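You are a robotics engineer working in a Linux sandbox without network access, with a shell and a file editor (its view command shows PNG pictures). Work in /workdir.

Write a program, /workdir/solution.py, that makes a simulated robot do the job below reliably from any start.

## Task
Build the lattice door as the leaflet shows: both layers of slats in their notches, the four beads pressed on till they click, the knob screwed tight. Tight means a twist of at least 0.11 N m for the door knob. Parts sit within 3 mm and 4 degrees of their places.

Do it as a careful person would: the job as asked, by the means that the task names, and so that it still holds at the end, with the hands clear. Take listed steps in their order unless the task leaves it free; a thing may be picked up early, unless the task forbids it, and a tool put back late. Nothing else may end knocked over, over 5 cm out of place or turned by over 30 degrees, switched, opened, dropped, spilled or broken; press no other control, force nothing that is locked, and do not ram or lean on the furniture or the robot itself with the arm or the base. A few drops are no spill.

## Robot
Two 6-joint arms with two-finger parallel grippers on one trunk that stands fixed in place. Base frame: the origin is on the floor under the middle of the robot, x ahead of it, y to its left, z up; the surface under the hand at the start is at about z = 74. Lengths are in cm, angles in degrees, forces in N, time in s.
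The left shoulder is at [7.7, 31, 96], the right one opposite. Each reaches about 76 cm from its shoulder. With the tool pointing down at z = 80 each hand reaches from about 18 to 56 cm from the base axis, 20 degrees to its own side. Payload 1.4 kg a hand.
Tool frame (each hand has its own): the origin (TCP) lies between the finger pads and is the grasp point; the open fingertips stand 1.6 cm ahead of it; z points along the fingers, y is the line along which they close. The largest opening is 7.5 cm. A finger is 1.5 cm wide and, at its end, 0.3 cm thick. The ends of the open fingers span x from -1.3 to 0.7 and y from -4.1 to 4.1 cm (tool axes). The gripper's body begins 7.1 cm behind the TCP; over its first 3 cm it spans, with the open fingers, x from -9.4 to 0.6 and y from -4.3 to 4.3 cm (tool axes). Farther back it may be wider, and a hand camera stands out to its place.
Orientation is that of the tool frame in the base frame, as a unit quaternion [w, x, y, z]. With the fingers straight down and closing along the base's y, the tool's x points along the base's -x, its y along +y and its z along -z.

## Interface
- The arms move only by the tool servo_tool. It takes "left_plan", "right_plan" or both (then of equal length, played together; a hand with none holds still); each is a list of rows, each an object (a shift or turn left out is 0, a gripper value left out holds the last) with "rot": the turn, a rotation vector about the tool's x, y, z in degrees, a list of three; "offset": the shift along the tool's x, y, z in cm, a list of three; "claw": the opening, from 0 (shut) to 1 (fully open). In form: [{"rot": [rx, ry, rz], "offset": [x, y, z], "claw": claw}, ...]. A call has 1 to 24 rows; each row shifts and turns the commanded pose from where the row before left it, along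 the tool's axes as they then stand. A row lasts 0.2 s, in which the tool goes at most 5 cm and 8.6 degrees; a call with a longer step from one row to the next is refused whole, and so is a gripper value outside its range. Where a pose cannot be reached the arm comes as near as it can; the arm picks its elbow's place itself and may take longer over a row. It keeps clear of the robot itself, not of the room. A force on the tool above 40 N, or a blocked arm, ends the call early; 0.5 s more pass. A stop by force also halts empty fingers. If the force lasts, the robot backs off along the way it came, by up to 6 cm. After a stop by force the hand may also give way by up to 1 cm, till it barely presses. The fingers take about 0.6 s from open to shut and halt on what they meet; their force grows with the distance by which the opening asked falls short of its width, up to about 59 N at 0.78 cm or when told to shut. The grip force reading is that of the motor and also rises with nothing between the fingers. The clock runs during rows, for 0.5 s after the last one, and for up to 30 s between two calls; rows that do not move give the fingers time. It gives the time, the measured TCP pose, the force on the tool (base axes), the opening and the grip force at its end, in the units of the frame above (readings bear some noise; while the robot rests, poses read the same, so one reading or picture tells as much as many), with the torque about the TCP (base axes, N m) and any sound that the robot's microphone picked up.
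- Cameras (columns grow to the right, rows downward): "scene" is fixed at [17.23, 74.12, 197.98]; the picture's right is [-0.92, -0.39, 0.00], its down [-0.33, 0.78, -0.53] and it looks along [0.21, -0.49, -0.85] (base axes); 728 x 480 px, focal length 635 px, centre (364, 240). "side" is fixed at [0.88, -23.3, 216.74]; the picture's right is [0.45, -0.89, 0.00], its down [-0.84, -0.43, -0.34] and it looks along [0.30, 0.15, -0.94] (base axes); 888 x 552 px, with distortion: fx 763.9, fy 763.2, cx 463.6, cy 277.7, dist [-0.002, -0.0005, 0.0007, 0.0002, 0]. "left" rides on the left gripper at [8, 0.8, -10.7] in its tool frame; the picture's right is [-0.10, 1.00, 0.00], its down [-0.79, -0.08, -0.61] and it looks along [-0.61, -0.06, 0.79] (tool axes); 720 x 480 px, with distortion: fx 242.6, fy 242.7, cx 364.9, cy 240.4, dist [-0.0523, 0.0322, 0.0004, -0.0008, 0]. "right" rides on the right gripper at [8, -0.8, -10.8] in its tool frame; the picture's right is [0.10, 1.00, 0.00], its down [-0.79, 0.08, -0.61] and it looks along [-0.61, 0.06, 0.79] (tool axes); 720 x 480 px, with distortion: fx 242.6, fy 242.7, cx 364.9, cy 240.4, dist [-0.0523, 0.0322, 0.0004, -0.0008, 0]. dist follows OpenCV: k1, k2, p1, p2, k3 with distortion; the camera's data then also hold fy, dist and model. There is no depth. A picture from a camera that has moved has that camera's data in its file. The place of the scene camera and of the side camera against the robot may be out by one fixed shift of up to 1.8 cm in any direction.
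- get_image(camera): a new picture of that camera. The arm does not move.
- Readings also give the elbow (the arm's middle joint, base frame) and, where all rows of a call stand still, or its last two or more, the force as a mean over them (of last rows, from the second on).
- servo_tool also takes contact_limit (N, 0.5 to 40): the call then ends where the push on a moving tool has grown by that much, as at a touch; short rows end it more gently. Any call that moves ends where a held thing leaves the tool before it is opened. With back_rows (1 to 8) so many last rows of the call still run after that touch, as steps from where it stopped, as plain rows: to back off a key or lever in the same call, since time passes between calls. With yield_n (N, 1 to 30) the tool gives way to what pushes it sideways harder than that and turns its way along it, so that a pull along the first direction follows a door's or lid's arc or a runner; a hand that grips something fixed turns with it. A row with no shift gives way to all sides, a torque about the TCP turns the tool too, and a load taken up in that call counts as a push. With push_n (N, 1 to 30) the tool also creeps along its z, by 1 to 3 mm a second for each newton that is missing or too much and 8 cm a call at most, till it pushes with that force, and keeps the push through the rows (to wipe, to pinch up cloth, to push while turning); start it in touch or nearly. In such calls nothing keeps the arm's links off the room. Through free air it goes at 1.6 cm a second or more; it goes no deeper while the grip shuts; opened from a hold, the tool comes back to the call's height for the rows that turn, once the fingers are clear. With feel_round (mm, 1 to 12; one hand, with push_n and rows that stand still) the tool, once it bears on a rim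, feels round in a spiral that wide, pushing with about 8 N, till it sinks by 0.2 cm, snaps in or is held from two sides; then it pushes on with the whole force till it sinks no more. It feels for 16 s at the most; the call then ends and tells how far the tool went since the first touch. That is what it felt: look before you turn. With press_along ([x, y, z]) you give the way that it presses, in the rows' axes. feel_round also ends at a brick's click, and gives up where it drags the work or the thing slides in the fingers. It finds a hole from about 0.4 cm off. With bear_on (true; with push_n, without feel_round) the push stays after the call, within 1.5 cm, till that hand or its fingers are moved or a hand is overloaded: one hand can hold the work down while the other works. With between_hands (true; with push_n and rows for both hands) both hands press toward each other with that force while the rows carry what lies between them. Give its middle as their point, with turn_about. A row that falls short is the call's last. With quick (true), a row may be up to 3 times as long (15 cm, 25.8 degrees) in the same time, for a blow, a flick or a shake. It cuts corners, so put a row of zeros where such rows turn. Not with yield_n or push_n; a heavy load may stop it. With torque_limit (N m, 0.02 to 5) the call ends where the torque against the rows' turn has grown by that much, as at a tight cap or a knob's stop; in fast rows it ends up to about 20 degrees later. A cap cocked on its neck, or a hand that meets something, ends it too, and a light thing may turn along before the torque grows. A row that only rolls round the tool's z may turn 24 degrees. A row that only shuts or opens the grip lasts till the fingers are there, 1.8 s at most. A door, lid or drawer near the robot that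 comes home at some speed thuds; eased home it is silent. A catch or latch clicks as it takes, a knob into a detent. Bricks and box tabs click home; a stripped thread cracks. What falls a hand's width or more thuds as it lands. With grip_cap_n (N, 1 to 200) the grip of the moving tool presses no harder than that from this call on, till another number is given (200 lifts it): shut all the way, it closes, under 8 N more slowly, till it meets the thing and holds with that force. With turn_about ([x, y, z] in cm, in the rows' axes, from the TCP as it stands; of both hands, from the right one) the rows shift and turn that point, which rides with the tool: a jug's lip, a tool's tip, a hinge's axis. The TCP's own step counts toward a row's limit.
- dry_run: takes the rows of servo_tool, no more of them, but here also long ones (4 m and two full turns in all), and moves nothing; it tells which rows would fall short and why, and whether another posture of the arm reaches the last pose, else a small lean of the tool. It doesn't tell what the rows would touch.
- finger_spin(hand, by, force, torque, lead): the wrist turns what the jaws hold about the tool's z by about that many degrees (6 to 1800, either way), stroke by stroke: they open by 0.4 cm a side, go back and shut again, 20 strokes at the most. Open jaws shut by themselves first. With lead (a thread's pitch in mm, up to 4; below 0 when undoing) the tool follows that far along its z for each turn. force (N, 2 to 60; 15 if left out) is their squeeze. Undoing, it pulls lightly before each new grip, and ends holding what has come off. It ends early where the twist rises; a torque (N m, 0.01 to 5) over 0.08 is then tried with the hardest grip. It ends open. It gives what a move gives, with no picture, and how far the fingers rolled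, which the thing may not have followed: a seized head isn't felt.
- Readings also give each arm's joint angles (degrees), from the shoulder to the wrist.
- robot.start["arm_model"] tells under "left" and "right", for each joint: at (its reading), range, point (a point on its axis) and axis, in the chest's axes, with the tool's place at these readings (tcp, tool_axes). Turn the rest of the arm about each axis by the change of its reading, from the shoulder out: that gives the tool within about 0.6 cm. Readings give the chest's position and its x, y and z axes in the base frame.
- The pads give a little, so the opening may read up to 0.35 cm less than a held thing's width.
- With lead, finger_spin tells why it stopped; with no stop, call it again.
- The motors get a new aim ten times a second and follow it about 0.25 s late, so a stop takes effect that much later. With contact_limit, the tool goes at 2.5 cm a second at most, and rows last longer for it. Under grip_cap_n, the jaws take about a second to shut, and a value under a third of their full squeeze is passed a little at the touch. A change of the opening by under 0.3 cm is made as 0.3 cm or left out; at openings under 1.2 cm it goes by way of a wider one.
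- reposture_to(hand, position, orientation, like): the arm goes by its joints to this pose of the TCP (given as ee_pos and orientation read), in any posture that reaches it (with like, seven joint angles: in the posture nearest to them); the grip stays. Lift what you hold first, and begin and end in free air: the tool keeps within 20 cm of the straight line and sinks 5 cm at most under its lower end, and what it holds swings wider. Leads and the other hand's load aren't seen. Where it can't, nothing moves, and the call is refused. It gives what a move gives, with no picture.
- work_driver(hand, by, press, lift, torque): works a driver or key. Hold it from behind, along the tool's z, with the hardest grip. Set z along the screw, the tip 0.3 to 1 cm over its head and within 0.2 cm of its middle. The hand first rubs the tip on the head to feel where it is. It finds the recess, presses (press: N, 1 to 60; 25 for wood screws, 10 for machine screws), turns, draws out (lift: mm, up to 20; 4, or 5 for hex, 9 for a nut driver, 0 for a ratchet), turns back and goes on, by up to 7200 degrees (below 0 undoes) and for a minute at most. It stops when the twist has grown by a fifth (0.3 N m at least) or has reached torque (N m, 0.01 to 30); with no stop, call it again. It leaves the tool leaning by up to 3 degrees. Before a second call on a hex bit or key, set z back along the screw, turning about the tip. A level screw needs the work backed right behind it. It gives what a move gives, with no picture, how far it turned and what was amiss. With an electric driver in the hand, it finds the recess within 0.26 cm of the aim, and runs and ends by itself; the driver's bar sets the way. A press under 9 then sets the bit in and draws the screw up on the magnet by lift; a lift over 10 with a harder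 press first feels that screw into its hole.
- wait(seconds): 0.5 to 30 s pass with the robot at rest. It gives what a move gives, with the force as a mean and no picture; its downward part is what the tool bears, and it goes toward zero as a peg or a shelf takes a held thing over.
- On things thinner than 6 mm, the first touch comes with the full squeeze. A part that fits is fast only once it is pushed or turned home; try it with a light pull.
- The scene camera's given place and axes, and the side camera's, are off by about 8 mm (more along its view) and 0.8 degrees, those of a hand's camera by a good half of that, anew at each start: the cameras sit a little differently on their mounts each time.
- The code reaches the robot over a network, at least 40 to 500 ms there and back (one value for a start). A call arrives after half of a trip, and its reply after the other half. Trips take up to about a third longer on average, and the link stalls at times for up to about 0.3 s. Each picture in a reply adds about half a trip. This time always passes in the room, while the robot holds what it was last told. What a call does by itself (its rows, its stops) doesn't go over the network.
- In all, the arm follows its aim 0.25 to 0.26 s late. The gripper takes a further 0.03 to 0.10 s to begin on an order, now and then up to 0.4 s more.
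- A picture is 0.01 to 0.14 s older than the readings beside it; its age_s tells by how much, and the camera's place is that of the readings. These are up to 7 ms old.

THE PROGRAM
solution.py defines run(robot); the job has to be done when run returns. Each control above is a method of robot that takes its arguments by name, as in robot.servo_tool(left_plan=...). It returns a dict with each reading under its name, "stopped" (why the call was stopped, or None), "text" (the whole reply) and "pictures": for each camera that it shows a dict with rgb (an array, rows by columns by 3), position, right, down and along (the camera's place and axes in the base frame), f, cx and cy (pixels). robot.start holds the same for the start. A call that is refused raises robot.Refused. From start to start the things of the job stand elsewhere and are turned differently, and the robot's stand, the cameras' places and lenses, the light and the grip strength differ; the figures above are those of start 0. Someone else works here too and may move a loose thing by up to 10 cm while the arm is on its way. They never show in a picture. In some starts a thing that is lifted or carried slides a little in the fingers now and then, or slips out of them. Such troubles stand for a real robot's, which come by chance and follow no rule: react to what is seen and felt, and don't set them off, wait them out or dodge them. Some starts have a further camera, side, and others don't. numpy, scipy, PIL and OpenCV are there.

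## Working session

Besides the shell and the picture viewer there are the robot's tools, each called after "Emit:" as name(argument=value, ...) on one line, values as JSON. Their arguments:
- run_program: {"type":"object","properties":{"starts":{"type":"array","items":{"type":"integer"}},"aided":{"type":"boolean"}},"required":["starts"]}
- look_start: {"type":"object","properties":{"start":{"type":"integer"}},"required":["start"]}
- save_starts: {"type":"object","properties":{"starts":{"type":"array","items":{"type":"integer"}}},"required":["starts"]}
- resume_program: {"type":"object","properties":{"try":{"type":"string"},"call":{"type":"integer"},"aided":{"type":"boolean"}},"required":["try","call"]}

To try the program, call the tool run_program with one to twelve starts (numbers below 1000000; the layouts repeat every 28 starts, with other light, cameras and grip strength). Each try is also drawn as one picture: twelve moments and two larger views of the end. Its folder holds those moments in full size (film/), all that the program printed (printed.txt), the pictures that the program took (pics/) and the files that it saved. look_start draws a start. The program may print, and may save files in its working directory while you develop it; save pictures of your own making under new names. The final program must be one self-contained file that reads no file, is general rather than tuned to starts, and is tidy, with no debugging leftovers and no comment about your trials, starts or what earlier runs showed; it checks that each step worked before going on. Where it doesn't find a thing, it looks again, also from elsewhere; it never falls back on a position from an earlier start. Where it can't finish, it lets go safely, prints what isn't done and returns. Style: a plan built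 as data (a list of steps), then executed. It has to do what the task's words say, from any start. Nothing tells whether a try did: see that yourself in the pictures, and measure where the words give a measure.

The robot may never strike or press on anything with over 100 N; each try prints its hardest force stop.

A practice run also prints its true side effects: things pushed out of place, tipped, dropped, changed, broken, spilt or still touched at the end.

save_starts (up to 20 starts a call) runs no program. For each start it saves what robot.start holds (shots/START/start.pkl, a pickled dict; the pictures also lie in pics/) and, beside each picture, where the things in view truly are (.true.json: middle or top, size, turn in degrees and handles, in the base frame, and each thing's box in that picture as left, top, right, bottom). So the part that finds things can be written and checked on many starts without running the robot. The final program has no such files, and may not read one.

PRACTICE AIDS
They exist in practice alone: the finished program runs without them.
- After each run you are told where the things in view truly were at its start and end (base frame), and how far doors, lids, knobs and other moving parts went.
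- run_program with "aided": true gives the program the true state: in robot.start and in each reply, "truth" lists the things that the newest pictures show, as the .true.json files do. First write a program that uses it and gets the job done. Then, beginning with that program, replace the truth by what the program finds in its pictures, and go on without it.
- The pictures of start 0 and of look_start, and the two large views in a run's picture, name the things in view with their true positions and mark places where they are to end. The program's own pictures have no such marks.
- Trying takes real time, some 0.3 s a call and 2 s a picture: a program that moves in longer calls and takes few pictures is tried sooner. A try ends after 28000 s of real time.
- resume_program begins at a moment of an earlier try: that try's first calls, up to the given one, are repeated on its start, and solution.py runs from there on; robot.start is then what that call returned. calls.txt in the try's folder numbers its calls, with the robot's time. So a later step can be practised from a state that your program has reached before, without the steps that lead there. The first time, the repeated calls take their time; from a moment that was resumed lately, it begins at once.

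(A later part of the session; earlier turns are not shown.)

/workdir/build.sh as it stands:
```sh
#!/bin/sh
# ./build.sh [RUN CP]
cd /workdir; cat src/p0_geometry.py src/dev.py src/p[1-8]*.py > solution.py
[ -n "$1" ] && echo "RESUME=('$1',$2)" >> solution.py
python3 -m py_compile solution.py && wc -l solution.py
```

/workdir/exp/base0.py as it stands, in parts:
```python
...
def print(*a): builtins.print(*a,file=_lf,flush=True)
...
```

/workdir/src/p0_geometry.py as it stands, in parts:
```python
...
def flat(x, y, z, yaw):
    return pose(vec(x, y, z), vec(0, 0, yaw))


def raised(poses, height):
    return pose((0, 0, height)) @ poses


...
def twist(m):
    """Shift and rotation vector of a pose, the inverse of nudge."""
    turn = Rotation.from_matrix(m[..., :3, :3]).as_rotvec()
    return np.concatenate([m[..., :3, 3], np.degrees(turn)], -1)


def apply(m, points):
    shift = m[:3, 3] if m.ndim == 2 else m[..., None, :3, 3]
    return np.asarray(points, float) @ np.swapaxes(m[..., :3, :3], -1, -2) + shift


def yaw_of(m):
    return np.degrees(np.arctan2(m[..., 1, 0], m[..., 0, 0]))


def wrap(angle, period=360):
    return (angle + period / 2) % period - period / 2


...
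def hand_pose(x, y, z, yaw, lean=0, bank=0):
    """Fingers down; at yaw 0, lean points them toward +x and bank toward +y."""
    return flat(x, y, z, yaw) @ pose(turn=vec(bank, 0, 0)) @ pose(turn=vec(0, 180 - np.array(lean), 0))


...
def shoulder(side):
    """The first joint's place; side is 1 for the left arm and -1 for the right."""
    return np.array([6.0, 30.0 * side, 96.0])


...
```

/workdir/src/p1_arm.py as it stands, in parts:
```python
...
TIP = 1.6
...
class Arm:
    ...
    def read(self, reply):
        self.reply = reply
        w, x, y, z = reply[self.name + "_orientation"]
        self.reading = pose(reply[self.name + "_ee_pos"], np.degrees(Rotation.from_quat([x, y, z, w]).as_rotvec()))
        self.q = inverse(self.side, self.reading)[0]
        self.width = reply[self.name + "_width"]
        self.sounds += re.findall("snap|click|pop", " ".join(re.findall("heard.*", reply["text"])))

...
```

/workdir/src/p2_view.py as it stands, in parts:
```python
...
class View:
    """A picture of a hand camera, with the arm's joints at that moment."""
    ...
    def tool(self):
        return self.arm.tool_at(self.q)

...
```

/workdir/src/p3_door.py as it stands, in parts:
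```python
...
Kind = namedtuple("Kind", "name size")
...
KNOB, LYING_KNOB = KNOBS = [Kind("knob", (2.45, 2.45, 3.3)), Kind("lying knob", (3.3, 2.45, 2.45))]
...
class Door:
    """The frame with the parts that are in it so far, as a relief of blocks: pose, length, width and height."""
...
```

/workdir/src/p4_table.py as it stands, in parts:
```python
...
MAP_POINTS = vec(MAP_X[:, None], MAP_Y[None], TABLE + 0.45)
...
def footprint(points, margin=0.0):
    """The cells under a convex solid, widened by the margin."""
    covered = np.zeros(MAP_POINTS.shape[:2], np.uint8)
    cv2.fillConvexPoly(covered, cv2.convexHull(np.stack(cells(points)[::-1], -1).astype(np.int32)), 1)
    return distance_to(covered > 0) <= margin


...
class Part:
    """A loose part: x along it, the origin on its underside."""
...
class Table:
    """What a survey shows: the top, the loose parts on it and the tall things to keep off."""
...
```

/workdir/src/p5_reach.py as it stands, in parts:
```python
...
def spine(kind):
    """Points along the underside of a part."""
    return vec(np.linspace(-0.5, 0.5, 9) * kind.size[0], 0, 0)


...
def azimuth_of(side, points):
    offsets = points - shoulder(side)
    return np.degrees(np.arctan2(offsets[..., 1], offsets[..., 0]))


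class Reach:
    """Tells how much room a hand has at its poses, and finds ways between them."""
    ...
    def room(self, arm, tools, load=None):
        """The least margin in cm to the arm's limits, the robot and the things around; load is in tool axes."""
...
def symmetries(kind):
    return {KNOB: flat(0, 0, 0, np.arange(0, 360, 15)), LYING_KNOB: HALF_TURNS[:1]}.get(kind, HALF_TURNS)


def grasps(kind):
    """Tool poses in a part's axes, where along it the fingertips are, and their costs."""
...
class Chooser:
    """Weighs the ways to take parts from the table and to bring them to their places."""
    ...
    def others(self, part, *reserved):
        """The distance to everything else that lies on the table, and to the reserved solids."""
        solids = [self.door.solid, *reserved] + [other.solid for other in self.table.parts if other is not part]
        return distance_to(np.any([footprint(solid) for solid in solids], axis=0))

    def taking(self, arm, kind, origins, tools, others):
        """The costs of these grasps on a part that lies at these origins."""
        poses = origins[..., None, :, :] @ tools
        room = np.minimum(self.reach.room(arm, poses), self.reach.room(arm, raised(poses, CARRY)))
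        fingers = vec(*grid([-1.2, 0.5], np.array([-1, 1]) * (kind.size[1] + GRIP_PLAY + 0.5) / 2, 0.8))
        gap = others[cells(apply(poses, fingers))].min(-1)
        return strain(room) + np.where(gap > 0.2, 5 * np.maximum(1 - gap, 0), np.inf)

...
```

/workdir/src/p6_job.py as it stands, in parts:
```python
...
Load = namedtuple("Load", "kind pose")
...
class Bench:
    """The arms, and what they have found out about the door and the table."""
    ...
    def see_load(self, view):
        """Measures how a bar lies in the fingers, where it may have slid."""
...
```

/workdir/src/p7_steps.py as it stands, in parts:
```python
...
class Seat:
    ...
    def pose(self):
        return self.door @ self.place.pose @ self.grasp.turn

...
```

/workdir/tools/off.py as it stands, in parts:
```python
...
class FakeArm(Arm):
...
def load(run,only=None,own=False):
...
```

```bash
cd /workdir; ./build.sh; cat tools/lay2.py; cat tools/off.py; cat tools/w5.py; cat tools/lg.sh
```

```text
1837 solution.py
import json,glob,pickle,numpy as np,cv2
tiles=[]
for s in range(28):
    T={}
    for f in glob.glob(f'shots/{s}/pics/*.true.json'):
        for t in json.load(open(f))['things']:
            T[(t['name'],tuple(t['centre']))]=t
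    S=2.6
    im=np.full((int(95*S),int(150*S),3),255,np.uint8)
    P=lambda x,y:(int((75-y)*S),int((92-x)*S))
    for sy in (30,-30):
        cv2.circle(im,P(6,sy),3,(0,0,0),-1)
        cv2.circle(im,P(6,sy),int(55*S),(200,200,200),1)
    for t in T.values():
        a=np.radians(t['yaw']);u=np.array([np.cos(a),np.sin(a)]);v=np.array([-u[1],u[0]])
        c=np.array(t['centre'][:2]);sx,sy=t['size'][:2]
        pts=np.array([P(*(c+i*u*sx/2+j*v*sy/2)) for i,j in((1,1),(1,-1),(-1,-1),(-1,1))])
        col=(0,160,255) if 'slat' in t['name'] else (0,0,140) if 'bead' in t['name'] else (255,0,0) if 'knob' in t['name'] else (0,0,0)
        if 'frame' in t['name']:
            cv2.polylines(im,[pts],True,col,1); cv2.arrowedLine(im,P(*c),P(*(c+u*10)),(0,0,255),1)
        else: cv2.fillPoly(im,[pts],col)
    cv2.putText(im,str(s),(5,20),0,0.7,(0,0,0),2)
    cv2.rectangle(im,(0,0),(im.shape[1]-1,im.shape[0]-1),(0,0,0),1)
    tiles.append(im)
cv2.imwrite('v/lay.png',np.vstack([np.hstack(tiles[i*4:i*4+4]) for i in range(7)]))
t=[]
for s in range(28):
    d=pickle.load(open(f'shots/{s}/start.pkl','rb'))
    t.append(cv2.resize(d['pictures']['scene']['rgb'][...,::-1],(485,320),interpolation=cv2.INTER_AREA))
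cv2.imwrite('v/sc1.png',np.vstack([np.hstack(t[i*4:i*4+4]) for i in range(4)]))
cv2.imwrite('v/sc2.png',np.vstack([np.hstack(t[i*4:i*4+4]) for i in range(4,7)]))
d=pickle.load(open(f'shots/0/start.pkl','rb'))
cv2.imwrite('v/leaf.png',cv2.resize(d['pictures']['side']['rgb'][0:250,510:790,::-1],None,fx=5,fy=5,interpolation=cv2.INTER_CUBIC))
import glob,pickle,json,sys,time
for f in sorted(glob.glob('/workdir/src/p*.py')): exec(compile(open(f).read(),f,'exec'))
np.set_printoptions(precision=2,suppress=True,linewidth=220)
def trace(*a):print(*[('%.2f'%x if isinstance(x,float) else x) for x in a])
def keep(v):pass
class FakeArm(Arm):
    def __init__(s,name):
        s.name=name;s.side=1 if name=='left' else -1;s.errors=USUAL_ERRORS;s.held=None
class U(pickle.Unpickler):
    def find_class(s,m,n):
        if m in('<run_path>','__main__'):return globals()[n]
        return super().find_class(m,n)
def load(run,only=None,own=False):
    arms={h:FakeArm(h) for h in('left','right')}
    files=sorted([f for f in glob.glob(run+'/pics/*.png') if not f.split('/')[-1].startswith('000')],key=lambda f:int(f.split('/')[-1].split('_')[0]))
    n=sum(1 for l in open(run+'/log.txt') if l.startswith('view '));files=files[-n:]
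    out=[];f=open(run+'/views.pkl','rb')
    for p in files:
        try:d=U(f).load()
        except EOFError:break
        if only and d['number'] not in only: continue
        v=View.__new__(View);v.__dict__.update(d);v.rgb=cv2.imread(p)[...,::-1].copy();v.file=p
        if own: v.arm=FakeArm(d['name']);v.arm.errors=d['errors']
        else: v.arm=arms[d['name']]
        out.append(v)
    return list(arms.values()),out
def things(n): return json.load(open(f'/workdir/shots/{n%28}/pics/000_scene.true.json'))['things']
def true_door(n):
    t=things(n)[0];return flat(*t['centre'][:2],74,t['yaw'])@pose((-.35,0,0))
def show(v,sc=2): return cv2.resize(v.rgb[...,::-1],None,fx=sc,fy=sc,interpolation=cv2.INTER_CUBIC)
def dots(im,v,P,col=(255,255,0),sc=2):
    Pc=apply(inv(v.camera),np.reshape(P,(-1,3)))
    for u in v.project(Pc[(Pc[:,2]>.4*norm(Pc,axis=1))]): cv2.circle(im,tuple(((u+.5)*sc*16-8).astype(int)),12,col,-1,cv2.LINE_AA,4)
    return im
def drawfit(im,v,f,sc=2):
    P=apply(f.pose,f.points);dots(im,v,P[f.matched],(255,255,0),sc);return dots(im,v,P[~f.matched],(255,0,255),sc)
exec(open('tools/off.py').read())
ims=[]
for a in sys.argv[1:]:
    run,n=a.split(':');arms,V=load('runs/'+run,only=[int(n)],own=True);v=V[0]
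    kind,held=Kind(*v.held[0]),v.held[1];g=v.tool@held
    t=min([t for t in v.truth if kind.name in t['name']],key=lambda t:norm(t['centre']-g[:3,3]))
    print(a,'truth',t['centre'],t['tilt'],t['foot_top_z'],'believed',apply(g,(0,0,kind.size[2]/2)),apply(g,corners(kind.size))[:,2].min(),apply(g,corners(kind.size))[:,2].max())
    f=v.fit(partial(bar_edges,kind),g,(0.4, 0.03, 0.02, 0.1, 0.2, 0.4),(4,3,2),v.body_mask(0),pivot=inv(held)[:3,3])
    im=drawfit(show(v,3),v,f,3)
    ims.append(im[150:1000,900:1300])
cv2.imwrite('v/a.png',np.hstack(ims))
#!/bin/sh
# lg.sh RUN FROMPATTERN N [all]
L=runs/$1/log.txt; n=$(grep -n -E "$2" $L | head -1 | cut -d: -f1)
if [ -n "$4" ]; then X='^found|^  |^$|^costs'; else X='^found| lag |^  |^$|^costs|^knobs|^settle'; fi
tail -n +$n $L | grep -v -E "$X" | sed -e 's/Traceback.*//' -e 's/  */ /g' -e 's/\[ /[/g' -e 's/^load fit \(\[[^]]*\]\).*\] \(SLID\)* *=>/load \1 \2=>/' | awk '/^view/{printf "%s ",$2;next}{print}' | cut -c1-190 | head -$3
```

View /workdir/start0/pics/000_side.png

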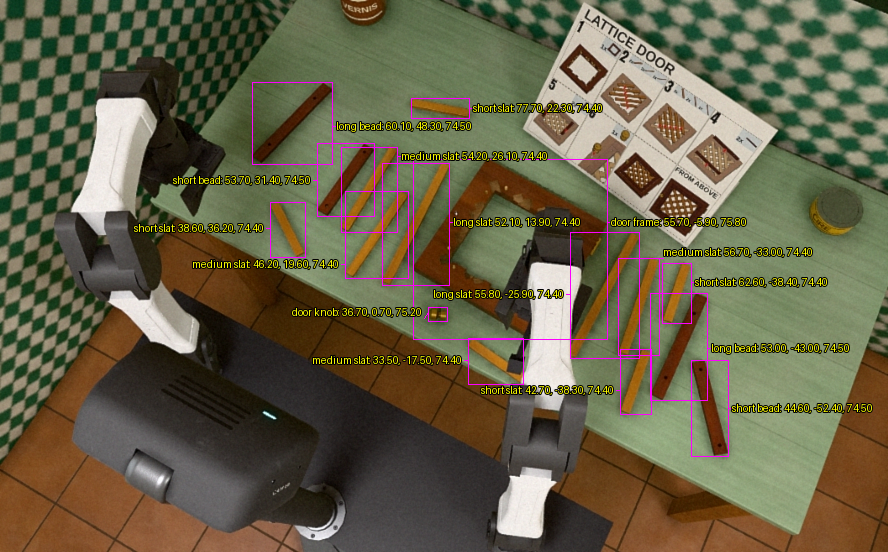

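```bash
cd /workdir; cat > tools/x1.py <<'E'
exec(open('tools/off.py').read())
def trace(*a):pass
KINDS={k.name:k for k in SLATS+BEADS}
def layout(s):
    T={}
    for f in glob.glob(f'/workdir/shots/{s}/pics/*.true.json'):
        for t in json.load(open(f))['things']: T[(t['name'],tuple(t['centre']))]=t
    T=list(T.values());door=Door();table=Table.__new__(Table);table.parts=[]
    for t in T:
        if t['name']=='door frame': door.pose=flat(*t['centre'][:2],74,t['yaw'])@pose((-.35,0,0))
        elif t['name'] in KINDS: table.parts.append(Part(KINDS[t['name']],flat(*t['centre'][:2],74,t['yaw'])))
        elif 'knob' in t['name']: table.parts.append(Part(LYING_KNOB if t['centre'][2]<75.4 else KNOB,flat(*t['centre'][:2],74,t['yaw'])))
    table.top=np.ones(MAP_POINTS.shape[:2],bool);table.to_edge=np.full(table.top.shape,50.);table.to_tall=table.to_edge.copy()
    return door,table
arms=[FakeArm('left'),FakeArm('right')]
if __name__=='__main__':
  for s in range(28):
    door,table=layout(s);ch=Chooser(arms,Reach(door,table))
    for p in table.parts:
        tools=grasps(p.kind)[0];o=p.pose@symmetries(p.kind)
        c=min(ch.taking(a,p.kind,o,tools,ch.others(p)).min() for a in arms)
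        if not np.isfinite(c):
            far=np.full(table.top.shape,50.)
            c2=min(ch.taking(a,p.kind,o,tools,far).min() for a in arms)
            side=1 if p.pose[1,3]>0 else -1
            ends=apply(p.pose,spine(p.kind));r=norm((ends-shoulder(side))[:,:2],axis=1)
            print(s,p.kind.name,p.pose[:2,3],'r %.1f..%.1f'%(r.min(),r.max()),'rel %.0f'%wrap(yaw_of(p.pose)-azimuth_of(side,p.pose[:3,3]),180),'crowded' if np.isfinite(c2) else '','door',door.pose[:2,3],'gap %.1f'%ch.others(p)[footprint(p.solid)].min(), len(table.parts))
E
python3 tools/x1.py; python3 tools/lay2.py
```

```text
0 short slat [77.7 22.3] r 70.1..74.6 rel -69  door [55.72 -5.55] gap 10.9 15
2 short bead [62.6 42.9] r 57.6..59.7 rel 83  door [51.71  1.55] gap 0.0 15
3 short slat [59.6 39.6] r 54.0..55.7 rel -82  door [44.85  2.58] gap 0.0 15
3 short bead [55.5 51.3] r 52.7..56.4 rel 78  door [44.85  2.58] gap 0.0 15
5 short bead [ 60.2 -61.5] r 61.9..64.7 rel -81  door [ 50.76 -15.65] gap 0.8 15
6 medium slat [73.4 20.4] r 66.1..71.5 rel -75  door [ 54.1  -10.15] gap 2.2 15
6 short bead [63.4 34.6] r 57.6..58.3 rel 89  door [ 54.1  -10.15] gap 0.0 15
6 short bead [ 67.6 -55.1] r 66.3..67.8 rel 85  door [ 54.1  -10.15] gap 7.2 15
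8 short slat [73.7 24.8] r 62.9..73.1 rel 35  door [54.19 -4.05] gap 3.5 15
9 short bead [67.5 31.6] r 59.6..64.6 rel 74  door [44.69 -4.95] gap 8.5 15
10 short slat [ 72.1 -28.4] r 65.9..66.9 rel -85  door [42.   -3.45] gap 9.2 15
16 short bead [71.9 41.1] r 64.1..70.5 rel 68  door [44.43  4.05] gap 0.8 15
16 short bead [ 63.  -32.7] r 56.8..58.5 rel 85  door [44.43  4.05] gap 0.0 15
19 short bead [61.4 38.7] r 53.9..59.5 rel 71  door [46.65 -8.79] gap 0.8 15
21 short bead [68.1 43. ] r 59.2..68.6 rel 57  door [53.51 -7.55] gap 5.0 15
21 short bead [ 73.7 -54.2] r 69.8..75.0 rel 73  door [53.51 -7.55] gap 6.7 15
22 short slat [63.6  8.3] r 61.6..61.9 rel -89  door [41.55  0.74] gap 4.5 15
22 short bead [68.5 46.3] r 59.1..70.7 rel 48  door [41.55  0.74] gap 3.4 15
22 short bead [ 61.5 -38.1] r 56.0..57.3 rel -87  door [41.55  0.74] gap 0.2 15
23 short bead [ 54.  -63.9] r 57.8..61.0 rel 79  door [ 46.41 -11.25] gap 7.6 15
24 short slat [ 66.5 -33.1] r 57.9..63.8 rel 62  door [51.7   1.25] gap 1.9 15
24 short bead [ 59.5 -54.1] r 56.6..62.0 rel -72  door [51.7   1.25] gap 1.5 15
25 short slat [67.6 41.9] r 61.9..64.2 rel 79  door [56.52  6.45] gap 4.4 15
25 short slat [ 69.  -17.4] r 64.0..65.1 rel 85  door [56.52  6.45] gap 2.5 15
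26 short slat [70. 25.] r 60.8..68.0 rel 55  door [56.16 -5.11] gap 3.3 15
26 short slat [ 70.5 -52.2] r 64.9..71.9 rel -56  door [56.16 -5.11] gap 6.0 15
26 short bead [64.7 47.9] r 61.0..62.9 rel 84  door [56.16 -5.11] gap 2.5 15
27 long bead [ 62.7 -27. ] r 56.8..57.9 rel 90  door [36.55 -3.2 ] gap 6.2 15
```

```bash
cd /workdir; sed -i "s/table.parts.append(Part(KINDS\[t\['name'\]\],flat(\*t\['centre'\]\[:2\],74,t\['yaw'\])))/table.parts.append(Part(KINDS[t['name']],flat(*t['centre'][:2],74,t['yaw']+90*(t['size'][0]<t['size'][1]))))/" tools/x1.py; python3 tools/x1.py
```

```text
0 short slat [77.7 22.3] r 70.1..74.6 rel -69  door [55.72 -5.55] gap 10.9 15
3 short slat [59.6 39.6] r 54.0..55.7 rel -82  door [44.85  2.58] gap 4.7 15
6 medium slat [73.4 20.4] r 66.1..71.5 rel -75  door [ 54.1  -10.15] gap 2.2 15
8 short slat [73.7 24.8] r 62.9..73.1 rel 35  door [54.19 -4.05] gap 3.5 15
10 short slat [ 72.1 -28.4] r 65.9..66.9 rel -85  door [42.   -3.45] gap 9.2 15
13 short bead [ 59.2 -54.4] r 56.8..61.4 rel 75  door [51.42  1.25] gap 7.6 15
21 short bead [ 73.7 -54.2] r 63.6..80.3 rel -17  door [53.51 -7.55] gap 3.9 15
22 short slat [63.6  8.3] r 61.6..61.9 rel -89  door [41.55  0.74] gap 4.5 15
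24 short slat [ 66.5 -33.1] r 57.9..63.8 rel 62  door [51.7   1.25] gap 1.9 15
24 short bead [60.2 52.5] r 56.8..61.7 rel -74  door [51.7   1.25] gap 7.9 15
25 short slat [67.6 41.9] r 61.9..64.2 rel 79  door [56.52  6.45] gap 4.4 15
25 short slat [ 69.  -17.4] r 64.0..65.1 rel 85  door [56.52  6.45] gap 2.5 15
26 short slat [70. 25.] r 60.8..68.0 rel 55  door [56.16 -5.11] gap 3.3 15
26 short slat [ 70.5 -52.2] r 64.9..71.9 rel -56  door [56.16 -5.11] gap 8.9 15
27 long bead [ 62.7 -27. ] r 56.8..57.9 rel 90  door [36.55 -3.2 ] gap 2.2 15
```

View /workdir/v/lay.png

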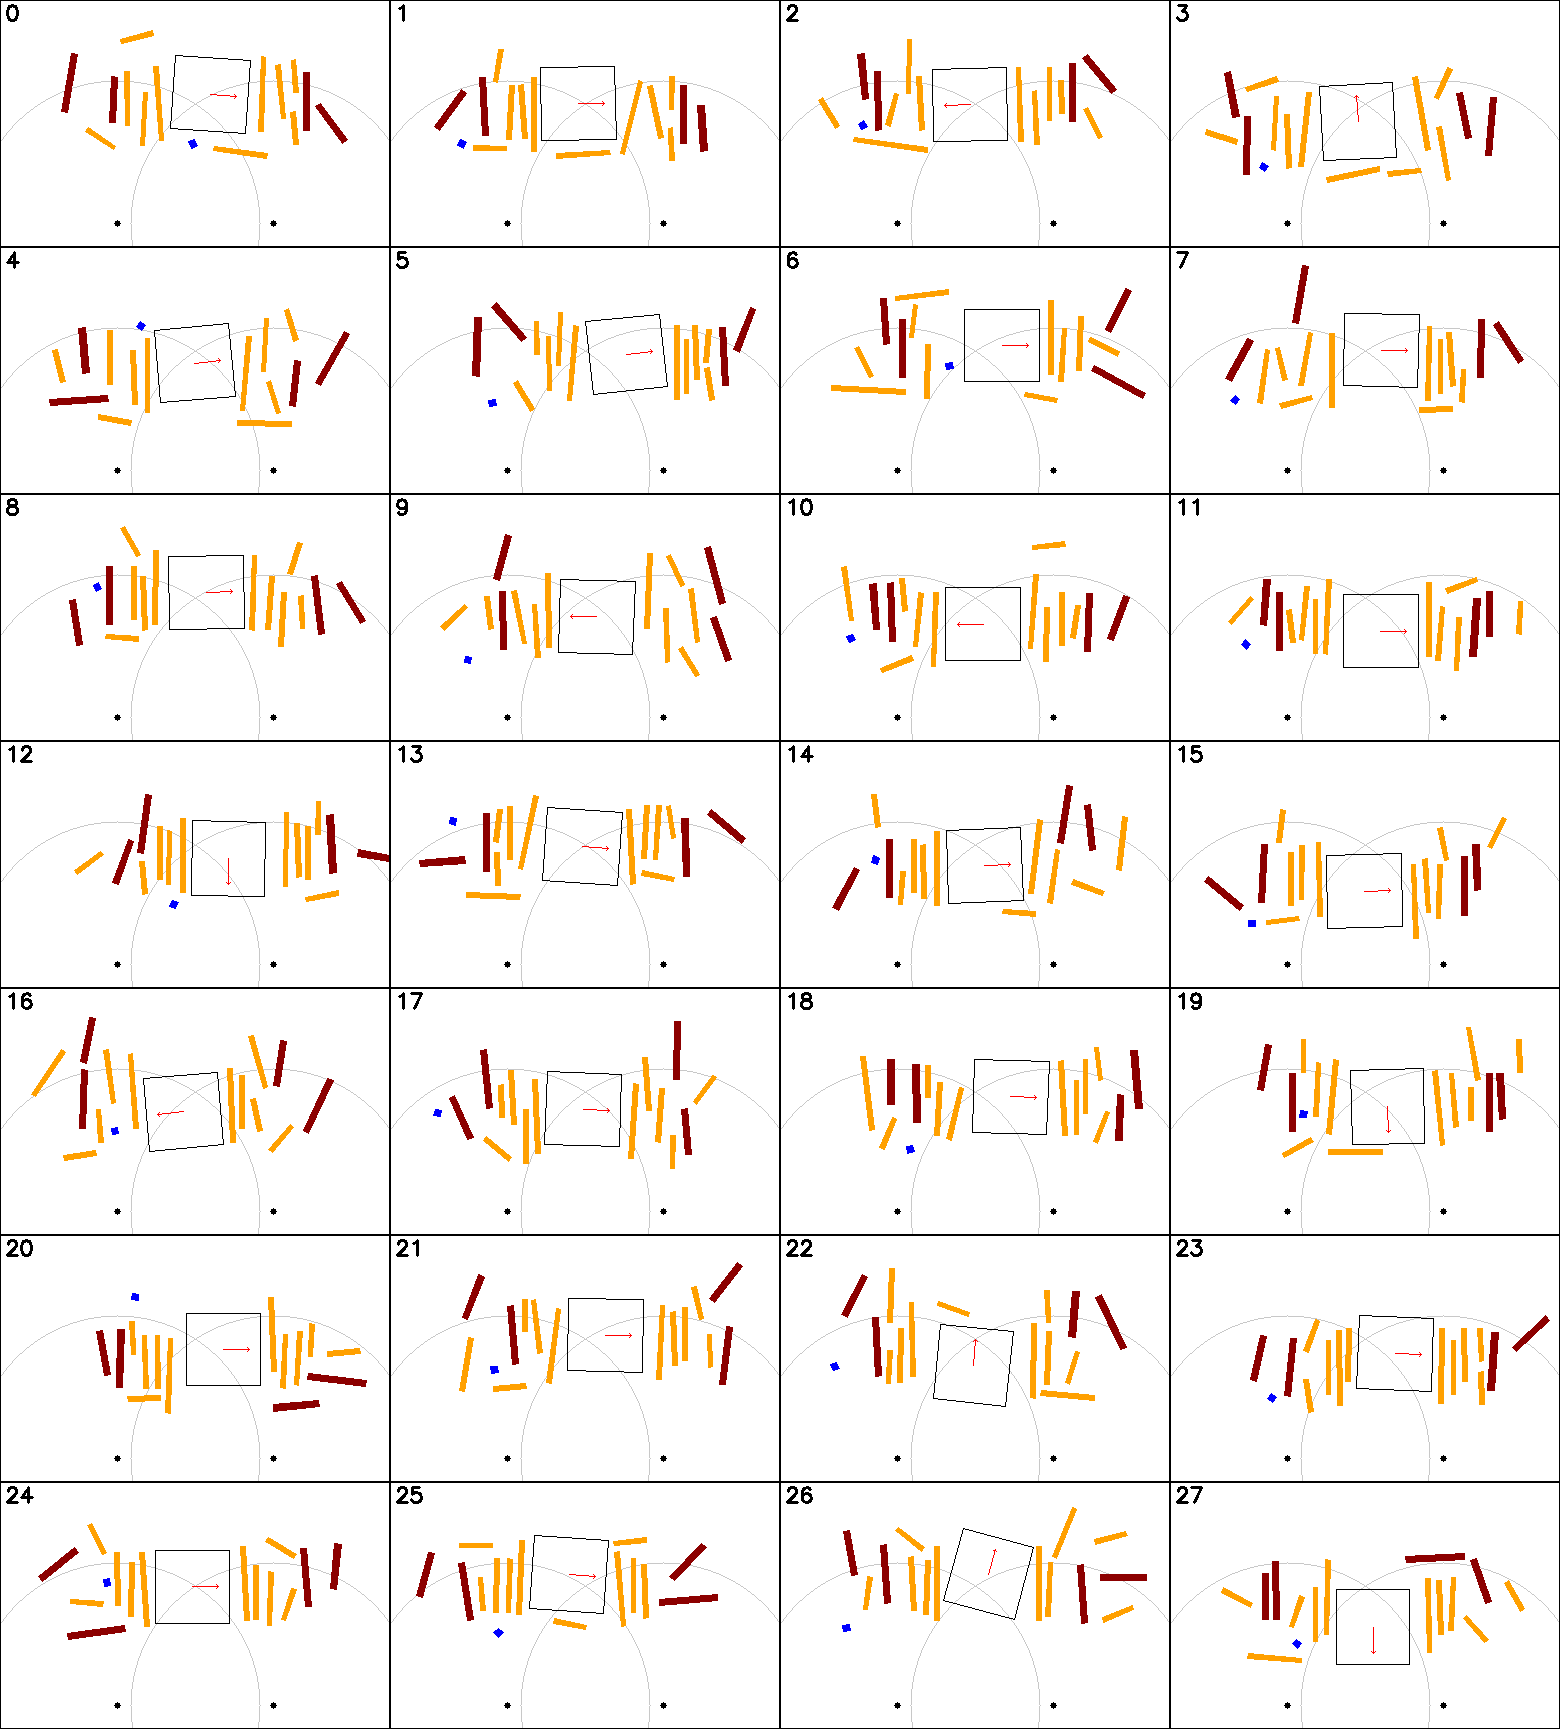

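```bash
cd /workdir; tools/lg.sh 029_start8 'RAKE' 26 all | cut -c1-260; grep -h -i -E "force|stopped" runs/029_start*/log.txt | grep -v File | sed 's/.*w [0-9.]* //' | cut -c1-200 | sort | uniq -c | sort -rn | head
```

```text
RAKE left 14.07 [68.38 22.34 76.13] [0.64 -0.08 -0.77] [-13. 0. 0.]
right t 747 at [28.07 -44.71 95.12] lag [0.07 0.28 0.12] [0.18 -0.05 -0.06] w 7.50 
left t 751 at [68.41 22.41 83.32] lag [0.03 0.07 0.19] [0.3 -0.25 -0.13] w 0.00 
126 bar fit 0.84 150 [0.28 -0.11 -0. 0. -0.02 1.37]
left t 753 at [68.7 22.29 77.56] lag [-0.04 0.01 0.43] [0.31 0.11 -0.14] w 0.00 
left t 758 at [61.47 22.55 75.78] lag [3.71 -0.05 3.08] [-0.39 -8.74 -0.32] w 0.00 
left t 761 at [55.8 22.61 75.73] lag [3.57 -0.04 2.62] [-0.4 -7.95 -0.27] w 0.00 
left t 763 at [55.93 22.61 76.17] lag [-0.09 -0.01 -0.16] [-0.04 -0. -0.11] w 0.00 
left t 765 at [55.71 22.64 82.27] lag [-0.31 0.02 -0.43] [-0.03 0.25 -0.12] w 0.00 
left t 768 at [28.04 45.1 94.76] lag [0.03 0.1 -0.24] [0.32 0.04 0.04] w 7.50 
127 left t 771 at [41.77 49.96 101.98] lag [-0.23 -0.05 -0.03] [0.03 0.15 -0.25] w 7.50 
128 left t 774 at [41.81 24.24 101.93] lag [-0.19 0.24 -0.07] [0.21 0.26 -0.07] w 7.50 
129 left t 776 at [28.1 22.12 95.04] lag [0.1 0.12 0.04] [0.18 -0.23 -0.1 ] w 7.50 
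130 left t 779 at [27.97 4.14 94.99] lag [-0.03 0.14 -0.01] [0.28 -0.18 -0.1 ] w 7.50 
131 left t 781 at [37.8 4.12 100.9 ] lag [-0.2 0.11 -0.11] [-0. 0.29 -0.32] w 7.50 
132 left t 785 at [28.14 45.07 94.87] lag [0.13 0.07 -0.13] [0.41 0.17 -0.18] w 7.50 
right t 786 at [28.04 -44.72 95.12] lag [0.04 0.28 0.12] [0.04 -0.14 -0.06] w 7.50 
133 right t 788 at [41.57 -49.81 102.07] lag [-0.43 0.19 0.07] [-0.04 0.21 -0.25] w 7.50 
134 right t 792 at [42.06 -23.77 102.1 ] lag [0.06 0.22 0.1 ] [0.05 0.11 -0.2 ] w 7.50 
135 right t 794 at [28.02 -21.95 95.06] lag [0.02 0.05 0.05] [0.22 -0.27 -0.06] w 7.50 
136 right t 796 at [28. -3.81 95.05] lag [0.01 0.19 0.04] [0.03 -0.6 -0.34] w 7.50 
137 right t 798 at [37.8 -3.81 100.8 ] lag [-0.2 0.18 -0.18] [0.02 0.68 -0.08] w 7.50 
138 door search 0.85 965 [43.79 -2.85 73.91] -90.04
knobs [(9.9, array([57.21, 37.57]))]
knob fit lying knob [-0.42 -0.06 118.99] contrast 1.60 [911, 1460, 1567, 1570, 1460, 1460, 1459]
===== upper short slat [-5.66 -5.66] short slat [72.44 26.12]
     10 (left hand): the force on the tool passed its limit at 40 N (the readings are from after the stop); the commanded pose is now the measured one
      2 (right hand): the held thing left the tool; the commanded pose is now the measured one
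      1 (right hand): the force on the tool passed its limit at 40 N (the readings are from after the stop); the commanded pose is now the measured one
```

```bash
cd /workdir; cat > tools/x2.py <<'E'
exec(open('tools/x1.py').read().split("if __name__")[0])
door,table=layout(10);table.parts=table.parts[:1];table.parts[0].pose=flat(30,-50,74,0);door.pose=flat(40,-30,74,0)
R=Reach(door,table);a=arms[0]
print('roll  ',np.arange(0,106,15))
for tilt in range(20,66,5):
    row=[]
    for roll in range(0,106,15):
        r=np.arange(50,80,.25)
        T=hand_pose(6+r,30,74.1,0,tilt)@pose((0,0,-TIP),(0,0,roll))
        ok=(R.room(a,T)>=0)&(R.room(a,raised(T,4))>=0)
        row.append(r[ok].max() if ok.any() else 0)
    print(tilt,np.array(row))
E
python3 tools/x2.py
```

```text
roll   [  0  15  30  45  60  75  90 105]
20 [57.   57.   57.5  58.   59.   60.   61.   62.25]
25 [59.25 59.25 59.75 60.25 61.25 62.25 63.25 64.25]
30 [61.5  61.5  62.   62.5  63.25 64.25 65.25 66.5 ]
35 [63.75 63.75 64.25 64.75 65.5  66.25 67.25 68.25]
40 [65.75 66.   66.25 66.75 67.5  68.25 69.   70.  ]
45 [ 0.    0.   68.25 68.75 69.25 70.   70.75  0.  ]
50 [ 0.    0.    0.   70.25 70.75 71.5  72.    0.  ]
55 [0 0 0 0 0 0 0 0]
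60 [0 0 0 0 0 0 0 0]
65 [0 0 0 0 0 0 0 0]
```

```bash
cd /workdir; grep -B3 "passed its limit" runs/029_start*/log.txt | cut -c1-170 | grep -v "^--" | sed 's/runs.029_//' | head -48; grep "029" -r runs/029_start8/printed.txt | head; cat runs/029_start8/printed.txt | head -20
```

```text
start3/log.txt-RETRIEVE right 0.91 [ 41.66 -14.35  75.72]
start3/log.txt-right t 1544 at [ 41.55 -14.36  79.65] lag [-0.12 -0.01 -0.06] [ 0.13  0.36 -0.33] w 4.24 
start3/log.txt-right t 1546 at [ 41.79 -14.09  78.34] lag [0.14 0.24 2.62] [-0.44 -0.44 -0.17] w 4.21 
start3/log.txt:right t 1547 at [ 41.86 -12.36  78.61] lag [0.23 1.97 2.88] [-4.02 -1.02 -0.36] w 0.00 stops so far: 1, the hardest at 40 N | stopped in row 1 (ri
start8/log.txt-view 139 left
start8/log.txt-bar fit 0.88 150 [ 0.33 -0.24 -0.01  0.01 -0.01  1.07]
start8/log.txt-left t 811 at [68.27 22.62 77.42] lag [-0.02 -0.    0.3 ] [0.47 0.33 0.  ] w 0.00 
start8/log.txt:left t 815 at [65.87 22.55 76.23] lag [8.24 1.81 3.46] [-1.43 -8.77 -0.31] w 0.00 stops so far: 1, the hardest at 40 N | stopped in row 16 (left h
start8/log.txt-    ~~~~~~~~^^^^^^^^^^^^^^^^^^^^^^^^^^^^^^^^^^^^^
start8/log.txt-  File "solution.py", line 299, in move
start8/log.txt-    raise Trouble(reason)
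start8/log.txt:<run_path>.Trouble: stopped in row 16 (left hand): the force on the tool passed its limit at 40 N (the readings are from after the stop); the comm
start8/log.txt-view 178 left
start8/log.txt-bar fit 0.89 150 [ 0.18 -0.17 -0.01  0.01 -0.01  0.35]
start8/log.txt-left t 984 at [67.14 22.6  77.45] lag [-0.01  0.1   0.33] [-0.06 -0.12 -0.06] w 0.00 stops so far: 1, the hardest at 40 N
start8/log.txt:left t 988 at [65.12 22.54 76.28] lag [8.61 1.91 3.42] [-1.93 -8.7  -0.43] w 0.00 stops so far: 2, the hardest at 40 N | stopped in row 15 (left h
start8/log.txt-    ~~~~~~~~^^^^^^^^^^^^^^^^^^^^^^^^^^^^^^^^^^^^^
start8/log.txt-  File "solution.py", line 299, in move
start8/log.txt-    raise Trouble(reason)
start8/log.txt:<run_path>.Trouble: stopped in row 15 (left hand): the force on the tool passed its limit at 40 N (the readings are from after the stop); the comm
start8/log.txt-view 191 left
start8/log.txt-bar fit 0.89 150 [ 0.09 -0.51 -0.01  0.01 -0.01  0.21]
start8/log.txt-left t 1039 at [67.15 22.18 77.36] lag [ 0.08 -0.04  0.24] [ 0.11 -0.27  0.18] w 0.00 stops so far: 2, the hardest at 40 N
start8/log.txt:left t 1043 at [64.67 22.09 76.22] lag [8.25 1.71 3.36] [-1.66 -8.81 -0.23] w 0.00 stops so far: 3, the hardest at 40 N | stopped in row 16 (left 
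start8/log.txt-    ~~~~~~~~^^^^^^^^^^^^^^^^^^^^^^^^^^^^^^^^^^^^^
start8/log.txt-  File "solution.py", line 299, in move
start8/log.txt-    raise Trouble(reason)
start8/log.txt:<run_path>.Trouble: stopped in row 16 (left hand): the force on the tool passed its limit at 40 N (the readings are from after the stop); the comm
start8/log.txt-view 204 left
start8/log.txt-bar fit 0.85 150 [ 0.08 -0.28 -0.01  0.01 -0.01 -0.54]
start8/log.txt-left t 1094 at [66.66 22.15 77.52] lag [-0.02  0.04  0.33] [-0.02 -0.23  0.11] w 0.00 stops so far: 3, the hardest at 40 N
start8/log.txt:left t 1098 at [64.61 22.03 76.27] lag [8.46 1.79 3.12] [-1.36 -8.5  -0.05] w 0.00 stops so far: 4, the hardest at 40 N | stopped in row 15 (left 
start8/log.txt-    ~~~~~~~~^^^^^^^^^^^^^^^^^^^^^^^^^^^^^^^^^^^^^
start8/log.txt-  File "solution.py", line 299, in move
start8/log.txt-    raise Trouble(reason)
start8/log.txt:<run_path>.Trouble: stopped in row 15 (left hand): the force on the tool passed its limit at 40 N (the readings are from after the stop); the comm
start8/log.txt-view 295 left
start8/log.txt-bar fit 0.87 150 [ 0.09 -0.35 -0.01  0.01 -0.01  0.4 ]
start8/log.txt-left t 1501 at [65.1  21.49 77.55] lag [0.07 0.19 0.36] [ 0.09 -0.17 -0.  ] w 0.00 stops so far: 4, the hardest at 40 N
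start8/log.txt:left t 1504 at [63.09 21.34 76.24] lag [9.03 1.96 2.94] [-1.8 -8.5 -0.4] w 0.00 stops so far: 5, the hardest at 40 N | stopped in row 14 (left han
start8/log.txt-    ~~~~~~~~^^^^^^^^^^^^^^^^^^^^^^^^^^^^^^^^^^^^^
start8/log.txt-  File "solution.py", line 299, in move
start8/log.txt-    raise Trouble(reason)
start8/log.txt:<run_path>.Trouble: stopped in row 14 (left hand): the force on the tool passed its limit at 40 N (the readings are from after the stop); the comm
draw the frame near: the door frame is not where it was
lay one lower short slat: test drop
lay one upper short slat: test drop
lay one upper short slat: stopped in row 16 (left hand): the force on the tool passed its limit at 40 N (the readings are from after the stop); the commanded pose is now the measured one
lay one upper short slat: stopped in row 15 (left hand): the force on the tool passed its limit at 40 N (the readings are from after the stop); the commanded pose is now the measured one
lay one upper short slat: stopped in row 16 (left hand): the force on the tool passed its limit at 40 N (the readings are from after the stop); the commanded pose is now the measured one
lay one upper short slat: stopped in row 15 (left hand): the force on the tool passed its limit at 40 N (the readings are from after the stop); the commanded pose is now the measured one
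lay one upper short slat: stopped in row 14 (left hand): the force on the tool passed its limit at 40 N (the readings are from after the stop); the commanded pose is now the measured one
Not done: lay one upper short slat; lay one upper short slat; press on one long bead; press on one long bead; press on one short bead; press on one short bead; bring the stud within reach; screw the knob tight
```

```bash
cd /workdir; for d in runs/0[12][0-9]_*; do [ -f $d/log.txt ] && echo "$d lifts $(grep -c '=====' $d/log.txt) left $(grep -c '^\(left\|right\).*left the tool' $d/log.txt) slid $(grep -c SLID $d/log.txt) moved $(grep -c 'Trouble: .*not where' $d/log.txt)"; done | awk '$3>2'; grep -B4 '^\(left\|right\).*left the tool' runs/029*/log.txt runs/026*/log.txt | cut -c6-150 | grep -v "^$"; python3 - <<'E'
import json,glob
for s in range(28):
    for t in json.load(open(f'/workdir/shots/{s}/pics/000_scene.true.json'))['things']:
        if 'knob' in t['name']: print(s,t['centre'],t.get('tilt'),end='; ')
E
```

```text
runs/013_start15 lifts 4 left 0 slid 0 moved 1
runs/014_start15 lifts 3 left 0 slid 0 moved 1
runs/024_start11 lifts 17 left 0 slid 1 moved 2
runs/025_start11 lifts 8 left 0 slid 1 moved 0
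runs/026_start1 lifts 19 left 1 slid 1 moved 0
runs/026_start12 lifts 9 left 0 slid 1 moved 1
runs/026_start14 lifts 20 left 1 slid 2 moved 1
runs/026_start2 lifts 12 left 0 slid 1 moved 1
runs/026_start4 lifts 18 left 0 slid 3 moved 0
runs/026_start5 lifts 6 left 0 slid 8 moved 3
runs/026_start7 lifts 16 left 1 slid 1 moved 0
runs/026_start9 lifts 19 left 0 slid 6 moved 0
runs/028_start14 lifts 19 left 1 slid 1 moved 0
runs/028_start2 lifts 31 left 4 slid 2 moved 0
runs/029_start0 lifts 22 left 0 slid 2 moved 5
runs/029_start3 lifts 22 left 1 slid 4 moved 0
runs/029_start6 lifts 19 left 0 slid 0 moved 6
runs/029_start8 lifts 25 left 0 slid 1 moved 1
029_start3/log.txt-right t 87 at [25.38  1.2  76.02] lag [ 0.17 -0.07  0.3 ] [0.16 0.11 0.12] w 1.68 
029_start3/log.txt-right t 89 at [25.26  0.96 82.4 ] lag [ 0.04 -0.29 -0.32] [-0.29  0.63  0.17] w 1.68 
029_start3/log.txt-view 26 right
029_start3/log.txt-load fit [ 0.69  0.9  -0.03 -0.01  0.19] [ 0.68  0.9  -0.03 -0.01  0.18] [ 0.64  1.   -0.12  1.12 15.42] [ 0.62  1.   -0.05  1
029_start3/log.txt:right t 91 at [35.3  -8.3  82.64] lag [ 1.97 46.06 -0.34] [-12.87   0.71 -80.11] w 0.00 stopped in row 5 (right hand): the hel
026_start1/log.txt-right t 654 at [ 44.06 -38.39  75.87] lag [ 0.14 -0.23  0.15] [ 0.31 -0.14 -0.01] w 2.30 
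026_start1/log.txt-right t 656 at [ 43.8  -38.37  82.21] lag [-0.13 -0.21 -0.52] [0.11 0.79 0.13] w 2.30 
026_start1/log.txt-view 98 right
026_start1/log.txt-load fit [ 0.84  0.92  0.03  0.02 -0.14] [ 0.84  0.92  0.03  0.02 -0.14] [0.71 0.75 0.01 0.52 3.54] [ 0.82  0.83  0.04  0.03 -
026_start1/log.txt:right t 658 at [ 43.01 -19.06  82.83] lag [ 10.21 -17.01  -0.56] [10.03  1.73 44.06] w 0.00 stopped in row 7 (right hand): the
026_start14/log.txt-knob fit lying knob [ 0.08 -0.05  1.37] contrast 1.67 [3282, 3730, 3739, 3250, 3251, 3246, 3731]
026_start14/log.txt-left t 2065 at [47.25 38.21 77.76] lag [0.29 0.18 0.2 ] [-0.05 -0.3   0.24] w 3.58 
026_start14/log.txt-left t 2067 at [47.09 38.19 76.19] lag [0.14 0.15 0.13] [-0.07 -0.41  0.24] w 3.58 
026_start14/log.txt-left t 2068 at [47.08 38.17 76.17] lag [0.13 0.13 0.11] [-0.05 -0.3   0.24] w 2.37 
026_start14/log.txt:left t 2070 at [46.92 38.1  82.66] lag [-0.03  0.07 -0.37] [0.3  0.46 0.22] w 0.00 stopped in row 6 (left hand): the held thi
026_start7/log.txt-bar fit 0.94 178 [-0.02  0.14  0.03 -0.    0.    0.13]
026_start7/log.txt-left t 537 at [68.41 25.72 77.32] lag [0.06 0.08 0.09] [0.28 0.05 0.26] w 3.50 
026_start7/log.txt-left t 538 at [68.53 25.73 76.12] lag [0.19 0.09 0.39] [ 0.37 -0.17  0.23] w 3.50 
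026_start7/log.txt-left t 540 at [68.51 25.68 75.89] lag [0.17 0.04 0.16] [ 0.31 -0.58  0.15] w 2.27 
026_start7/log.txt:left t 542 at [68.24 25.79 82.17] lag [-0.11  0.15 -0.56] [0.23 0.45 0.02] w 0.00 stopped in row 6 (left hand): the held thing
0 [36.7, 0.7, 75.2] 84; 1 [36.6, 47.4, 75.2] 84; 2 [43.8, 43.2, 75.2] 84; 3 [27.8, 39.0, 75.2] 84; 4 [61.5, 20.9, 75.2] 84; 5 [32.0, 35.6, 75.2] 84; 6 [46.2, 9.8, 75.2] 84; 7 [33.1, 49.9, 75.2] 84; 8 [56.2, 37.5, 75.2] 84; 9 [28.1, 45.0, 75.2] 84; 10 [36.5, 47.8, 75.2] 84; 11 [34.1, 45.9, 75.2] 84; 12 [29.1, 8.1, 75.2] 84; 13 [61.1, 50.8, 75.2] 84; 14 [46.2, 38.3, 75.2] 84; 15 [21.8, 43.4, 75.2] 84; 16 [37.1, 30.8, 75.2] 84; 17 [43.9, 56.7, 75.2] 84; 18 [30.0, 24.9, 75.2] 84; 19 [43.4, 23.7, 75.2] 84; 20 [68.2, 23.0, 75.2] 84; 21 [40.1, 34.8, 75.2] 84; 22 [41.5, 53.9, 75.2] 84; 23 [29.4, 35.8, 75.2] 84; 24 [53.3, 33.9, 75.2] 84; 25 [34.0, 33.3, 75.2] 84; 26 [35.9, 49.4, 75.2] 84; 27 [29.8, 26.1, 75.2] 84; 
```

```bash
cd /workdir; cat tools/u5.py; grep -h "SLID" runs/028*/log.txt runs/029*/log.txt | sed 's/  */ /g' | cut -c1-200
```

```text
exec(open('tools/off.py').read())
run=sys.argv[1];arms,V=load(run,list(map(int,sys.argv[2].split(','))) if len(sys.argv)>2 else None,own=True)
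for v in V:
    if v.held and 'knob' not in v.held[0][0]:
        v.arm.held=Load(Kind(*v.held[0]),v.held[1]);print(v.number,v.held[0][0],end=' ');Bench.see_load(None,v)
load fit [ 0.85 0.65 -0.02 -0.07 0.12] [ 0.84 0.6 -0.02 -0.07 0.12] [ 0.93 1. -0.11 -0.17 0.54] [ 0.93 1. -0.11 -0.17 0.54] SLID => [-0.11 -0.17 0.54]
load fit [ 0.77 0.5 -0.11 0.03 0.41] [ 0.73 0.9 -0.15 0.12 1.36] [ 0.84 1. -0.29 0.07 2.19] [ 0.83 1. -0.26 0.1 2.09] SLID => [-0.29 0.07 2.19]
load fit [ 0.49 0.11 -0.32 0.1 0.3 ] [ 0.56 0.47 -0.51 0.13 0.08] [ 0.81 0.83 0.16 0.26 -0.65] [ 0.82 0.83 0.17 0.26 -0.65] SLID => [ 0.17 0.26 -0.65]
load fit [ 0.63 0.75 -0.11 0.01 -0.64] [ 0.62 0.75 -0.11 0.01 -0.63] [ 0.85 0.7 0.15 0.33 -3.8 ] [ 0.43 0.45 1.61 2.68 -16.25] SLID => [ 0.15 0.33 -3.8 ]
load fit [ 0.81 0.7 -0.02 -0.05 0.09] [ 0.83 0.75 -0.02 -0.05 0.1 ] [ 0.89 0.9 -0.18 -0.25 1.16] [ 0.91 0.95 -0.18 -0.25 1.19] SLID => [-0.18 -0.25 1.19]
load fit [ 0.55 0.1 -0.04 -0.02 0.07] [ 0.57 0.2 0.13 -0.02 0.05] [ 0.66 0.2 -0.04 -0.47 -2.29] [ 0.74 0.95 -1.08 -0.2 0.54] SLID => [-1.08 -0.2 0.54]
load fit [ 0.61 0. 0.01 0. -0.13] [ 0.72 0.55 -0.42 0.03 0.34] [ 0.65 0.05 -0.21 0.13 1.61] [ 0.84 1. -0.63 0.01 0.02] SLID => [-0.63 0.01 0.02]
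load fit [ 0.59 0.65 0.02 -0.03 -0.16] [ 0.6 0.65 0.02 -0.03 -0.16] [ 0.84 0.9 0.09 -0.74 -3.83] [ 0.83 0.85 0.12 -0.64 -3.96] SLID => [ 0.09 -0.74 -3.83]
load fit [ 0.72 1. -0.07 -0.02 0.39] [ 0.64 0.9 -0.06 0. 0.25] [ 0.92 0.95 0.02 -0.92 -5.62] [ 0.92 0.95 0.01 -0.96 -5.59] SLID => [ 0.01 -0.96 -5.59]
load fit [0.51 0.4 0.07 0. 0.32] [ 0.53 0.55 -0.26 0. 0.31] [ 0.81 0.4 -0.28 0.23 7.55] [ 0.75 0.15 -0.19 0.25 7.78] SLID => [-0.28 0.23 7.55]
```

```bash
cd /workdir; cat > tools/x3.py <<'E'
exec(open('tools/off.py').read())
import os
def trace(*a):pass
def err(v,kind,g):
    c=[t for t in v.truth if kind.name in t['name']]
    t=min(c,key=lambda t:norm(t['centre']-apply(g,(0,0,kind.size[2]/2))))
    d=inv(g)[:3,:3]@(t['centre']-apply(g,(0,0,kind.size[2]/2)))
    return np.array([d[0],d[2],t['tilt'],abs(np.degrees(np.arcsin(g[2,0])))])
data=[]
for run in sorted(glob.glob('runs/02[6-9]*')):
    arms,V=load(run,own=True)
    for v in V:
        if getattr(v,'held',None) and 'knob' not in v.held[0][0] and v.truth:
            v.run=run[5:];data.append(v)
print(len(data))
pickle.dump([{k:x for k,x in v.__dict__.items() if k not in('arm','rgb')} for v in data],open('exp/loads.pkl','wb'))
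E
python3 tools/x3.py
cat > tools/x4.py <<'E'
exec(open('tools/x3.py').read().split('data=[]')[0])
def loads():
    for d in pickle.load(open('exp/loads.pkl','rb')):
        v=View.__new__(View);v.__dict__.update(d);v.rgb=cv2.imread(d['file'])[...,::-1].copy();v.arm=FakeArm(d['name']);v.arm.errors=d['errors'];yield v
if __name__=='__main__':
  E=[]
  for v in loads():
    kind,held=Kind(*v.held[0]),v.held[1];v.arm.held=Load(kind,held)
    if not [t for t in v.truth if kind.name in t['name']]:continue
    e0=err(v,kind,v.tool@held);Bench.see_load(None,v);e1=err(v,kind,v.tool@v.arm.held.pose);ch=twist(inv(held)@v.arm.held.pose)[[0,2,4]]
    E.append(e1)
    if max(abs(e1[:2]))>.4 or abs(e1[2]-e1[3])>2 or max(abs(ch[:2]))>.35 or abs(ch[2])>1.5: print(v.run,v.number,kind.name,'prior',e0,'post',e1,'change',ch)
  E=np.array(E);print(len(E),np.median(E[:,:2],0),np.percentile(abs(E[:,:2]),[50,90,98],axis=0).T.ravel(),np.percentile(abs(E[:,2]-E[:,3]),[50,90,98]))
E
time python3 tools/x4.py | sed 's/  */ /g'
```

```text
Traceback (most recent call last):
  File "/workdir/tools/x3.py", line 11, in <module>
    arms,V=load(run,own=True)
           ~~~~^^^^^^^^^^^^^^
  File "<string>", line 17, in load
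FileNotFoundError: [Errno 2] No such file or directory: 'runs/027_start11/views.pkl'
Traceback (most recent call last):
  File "/workdir/tools/x4.py", line 7, in <module>
    for v in loads():
             ~~~~~^^
  File "/workdir/tools/x4.py", line 3, in loads
    for d in pickle.load(open('exp/loads.pkl','rb')):
                         ~~~~^^^^^^^^^^^^^^^^^^^^^^
FileNotFoundError: [Errno 2] No such file or directory: 'exp/loads.pkl'

real	0m0.349s
user	0m0.471s
sys	0m0.036s
```

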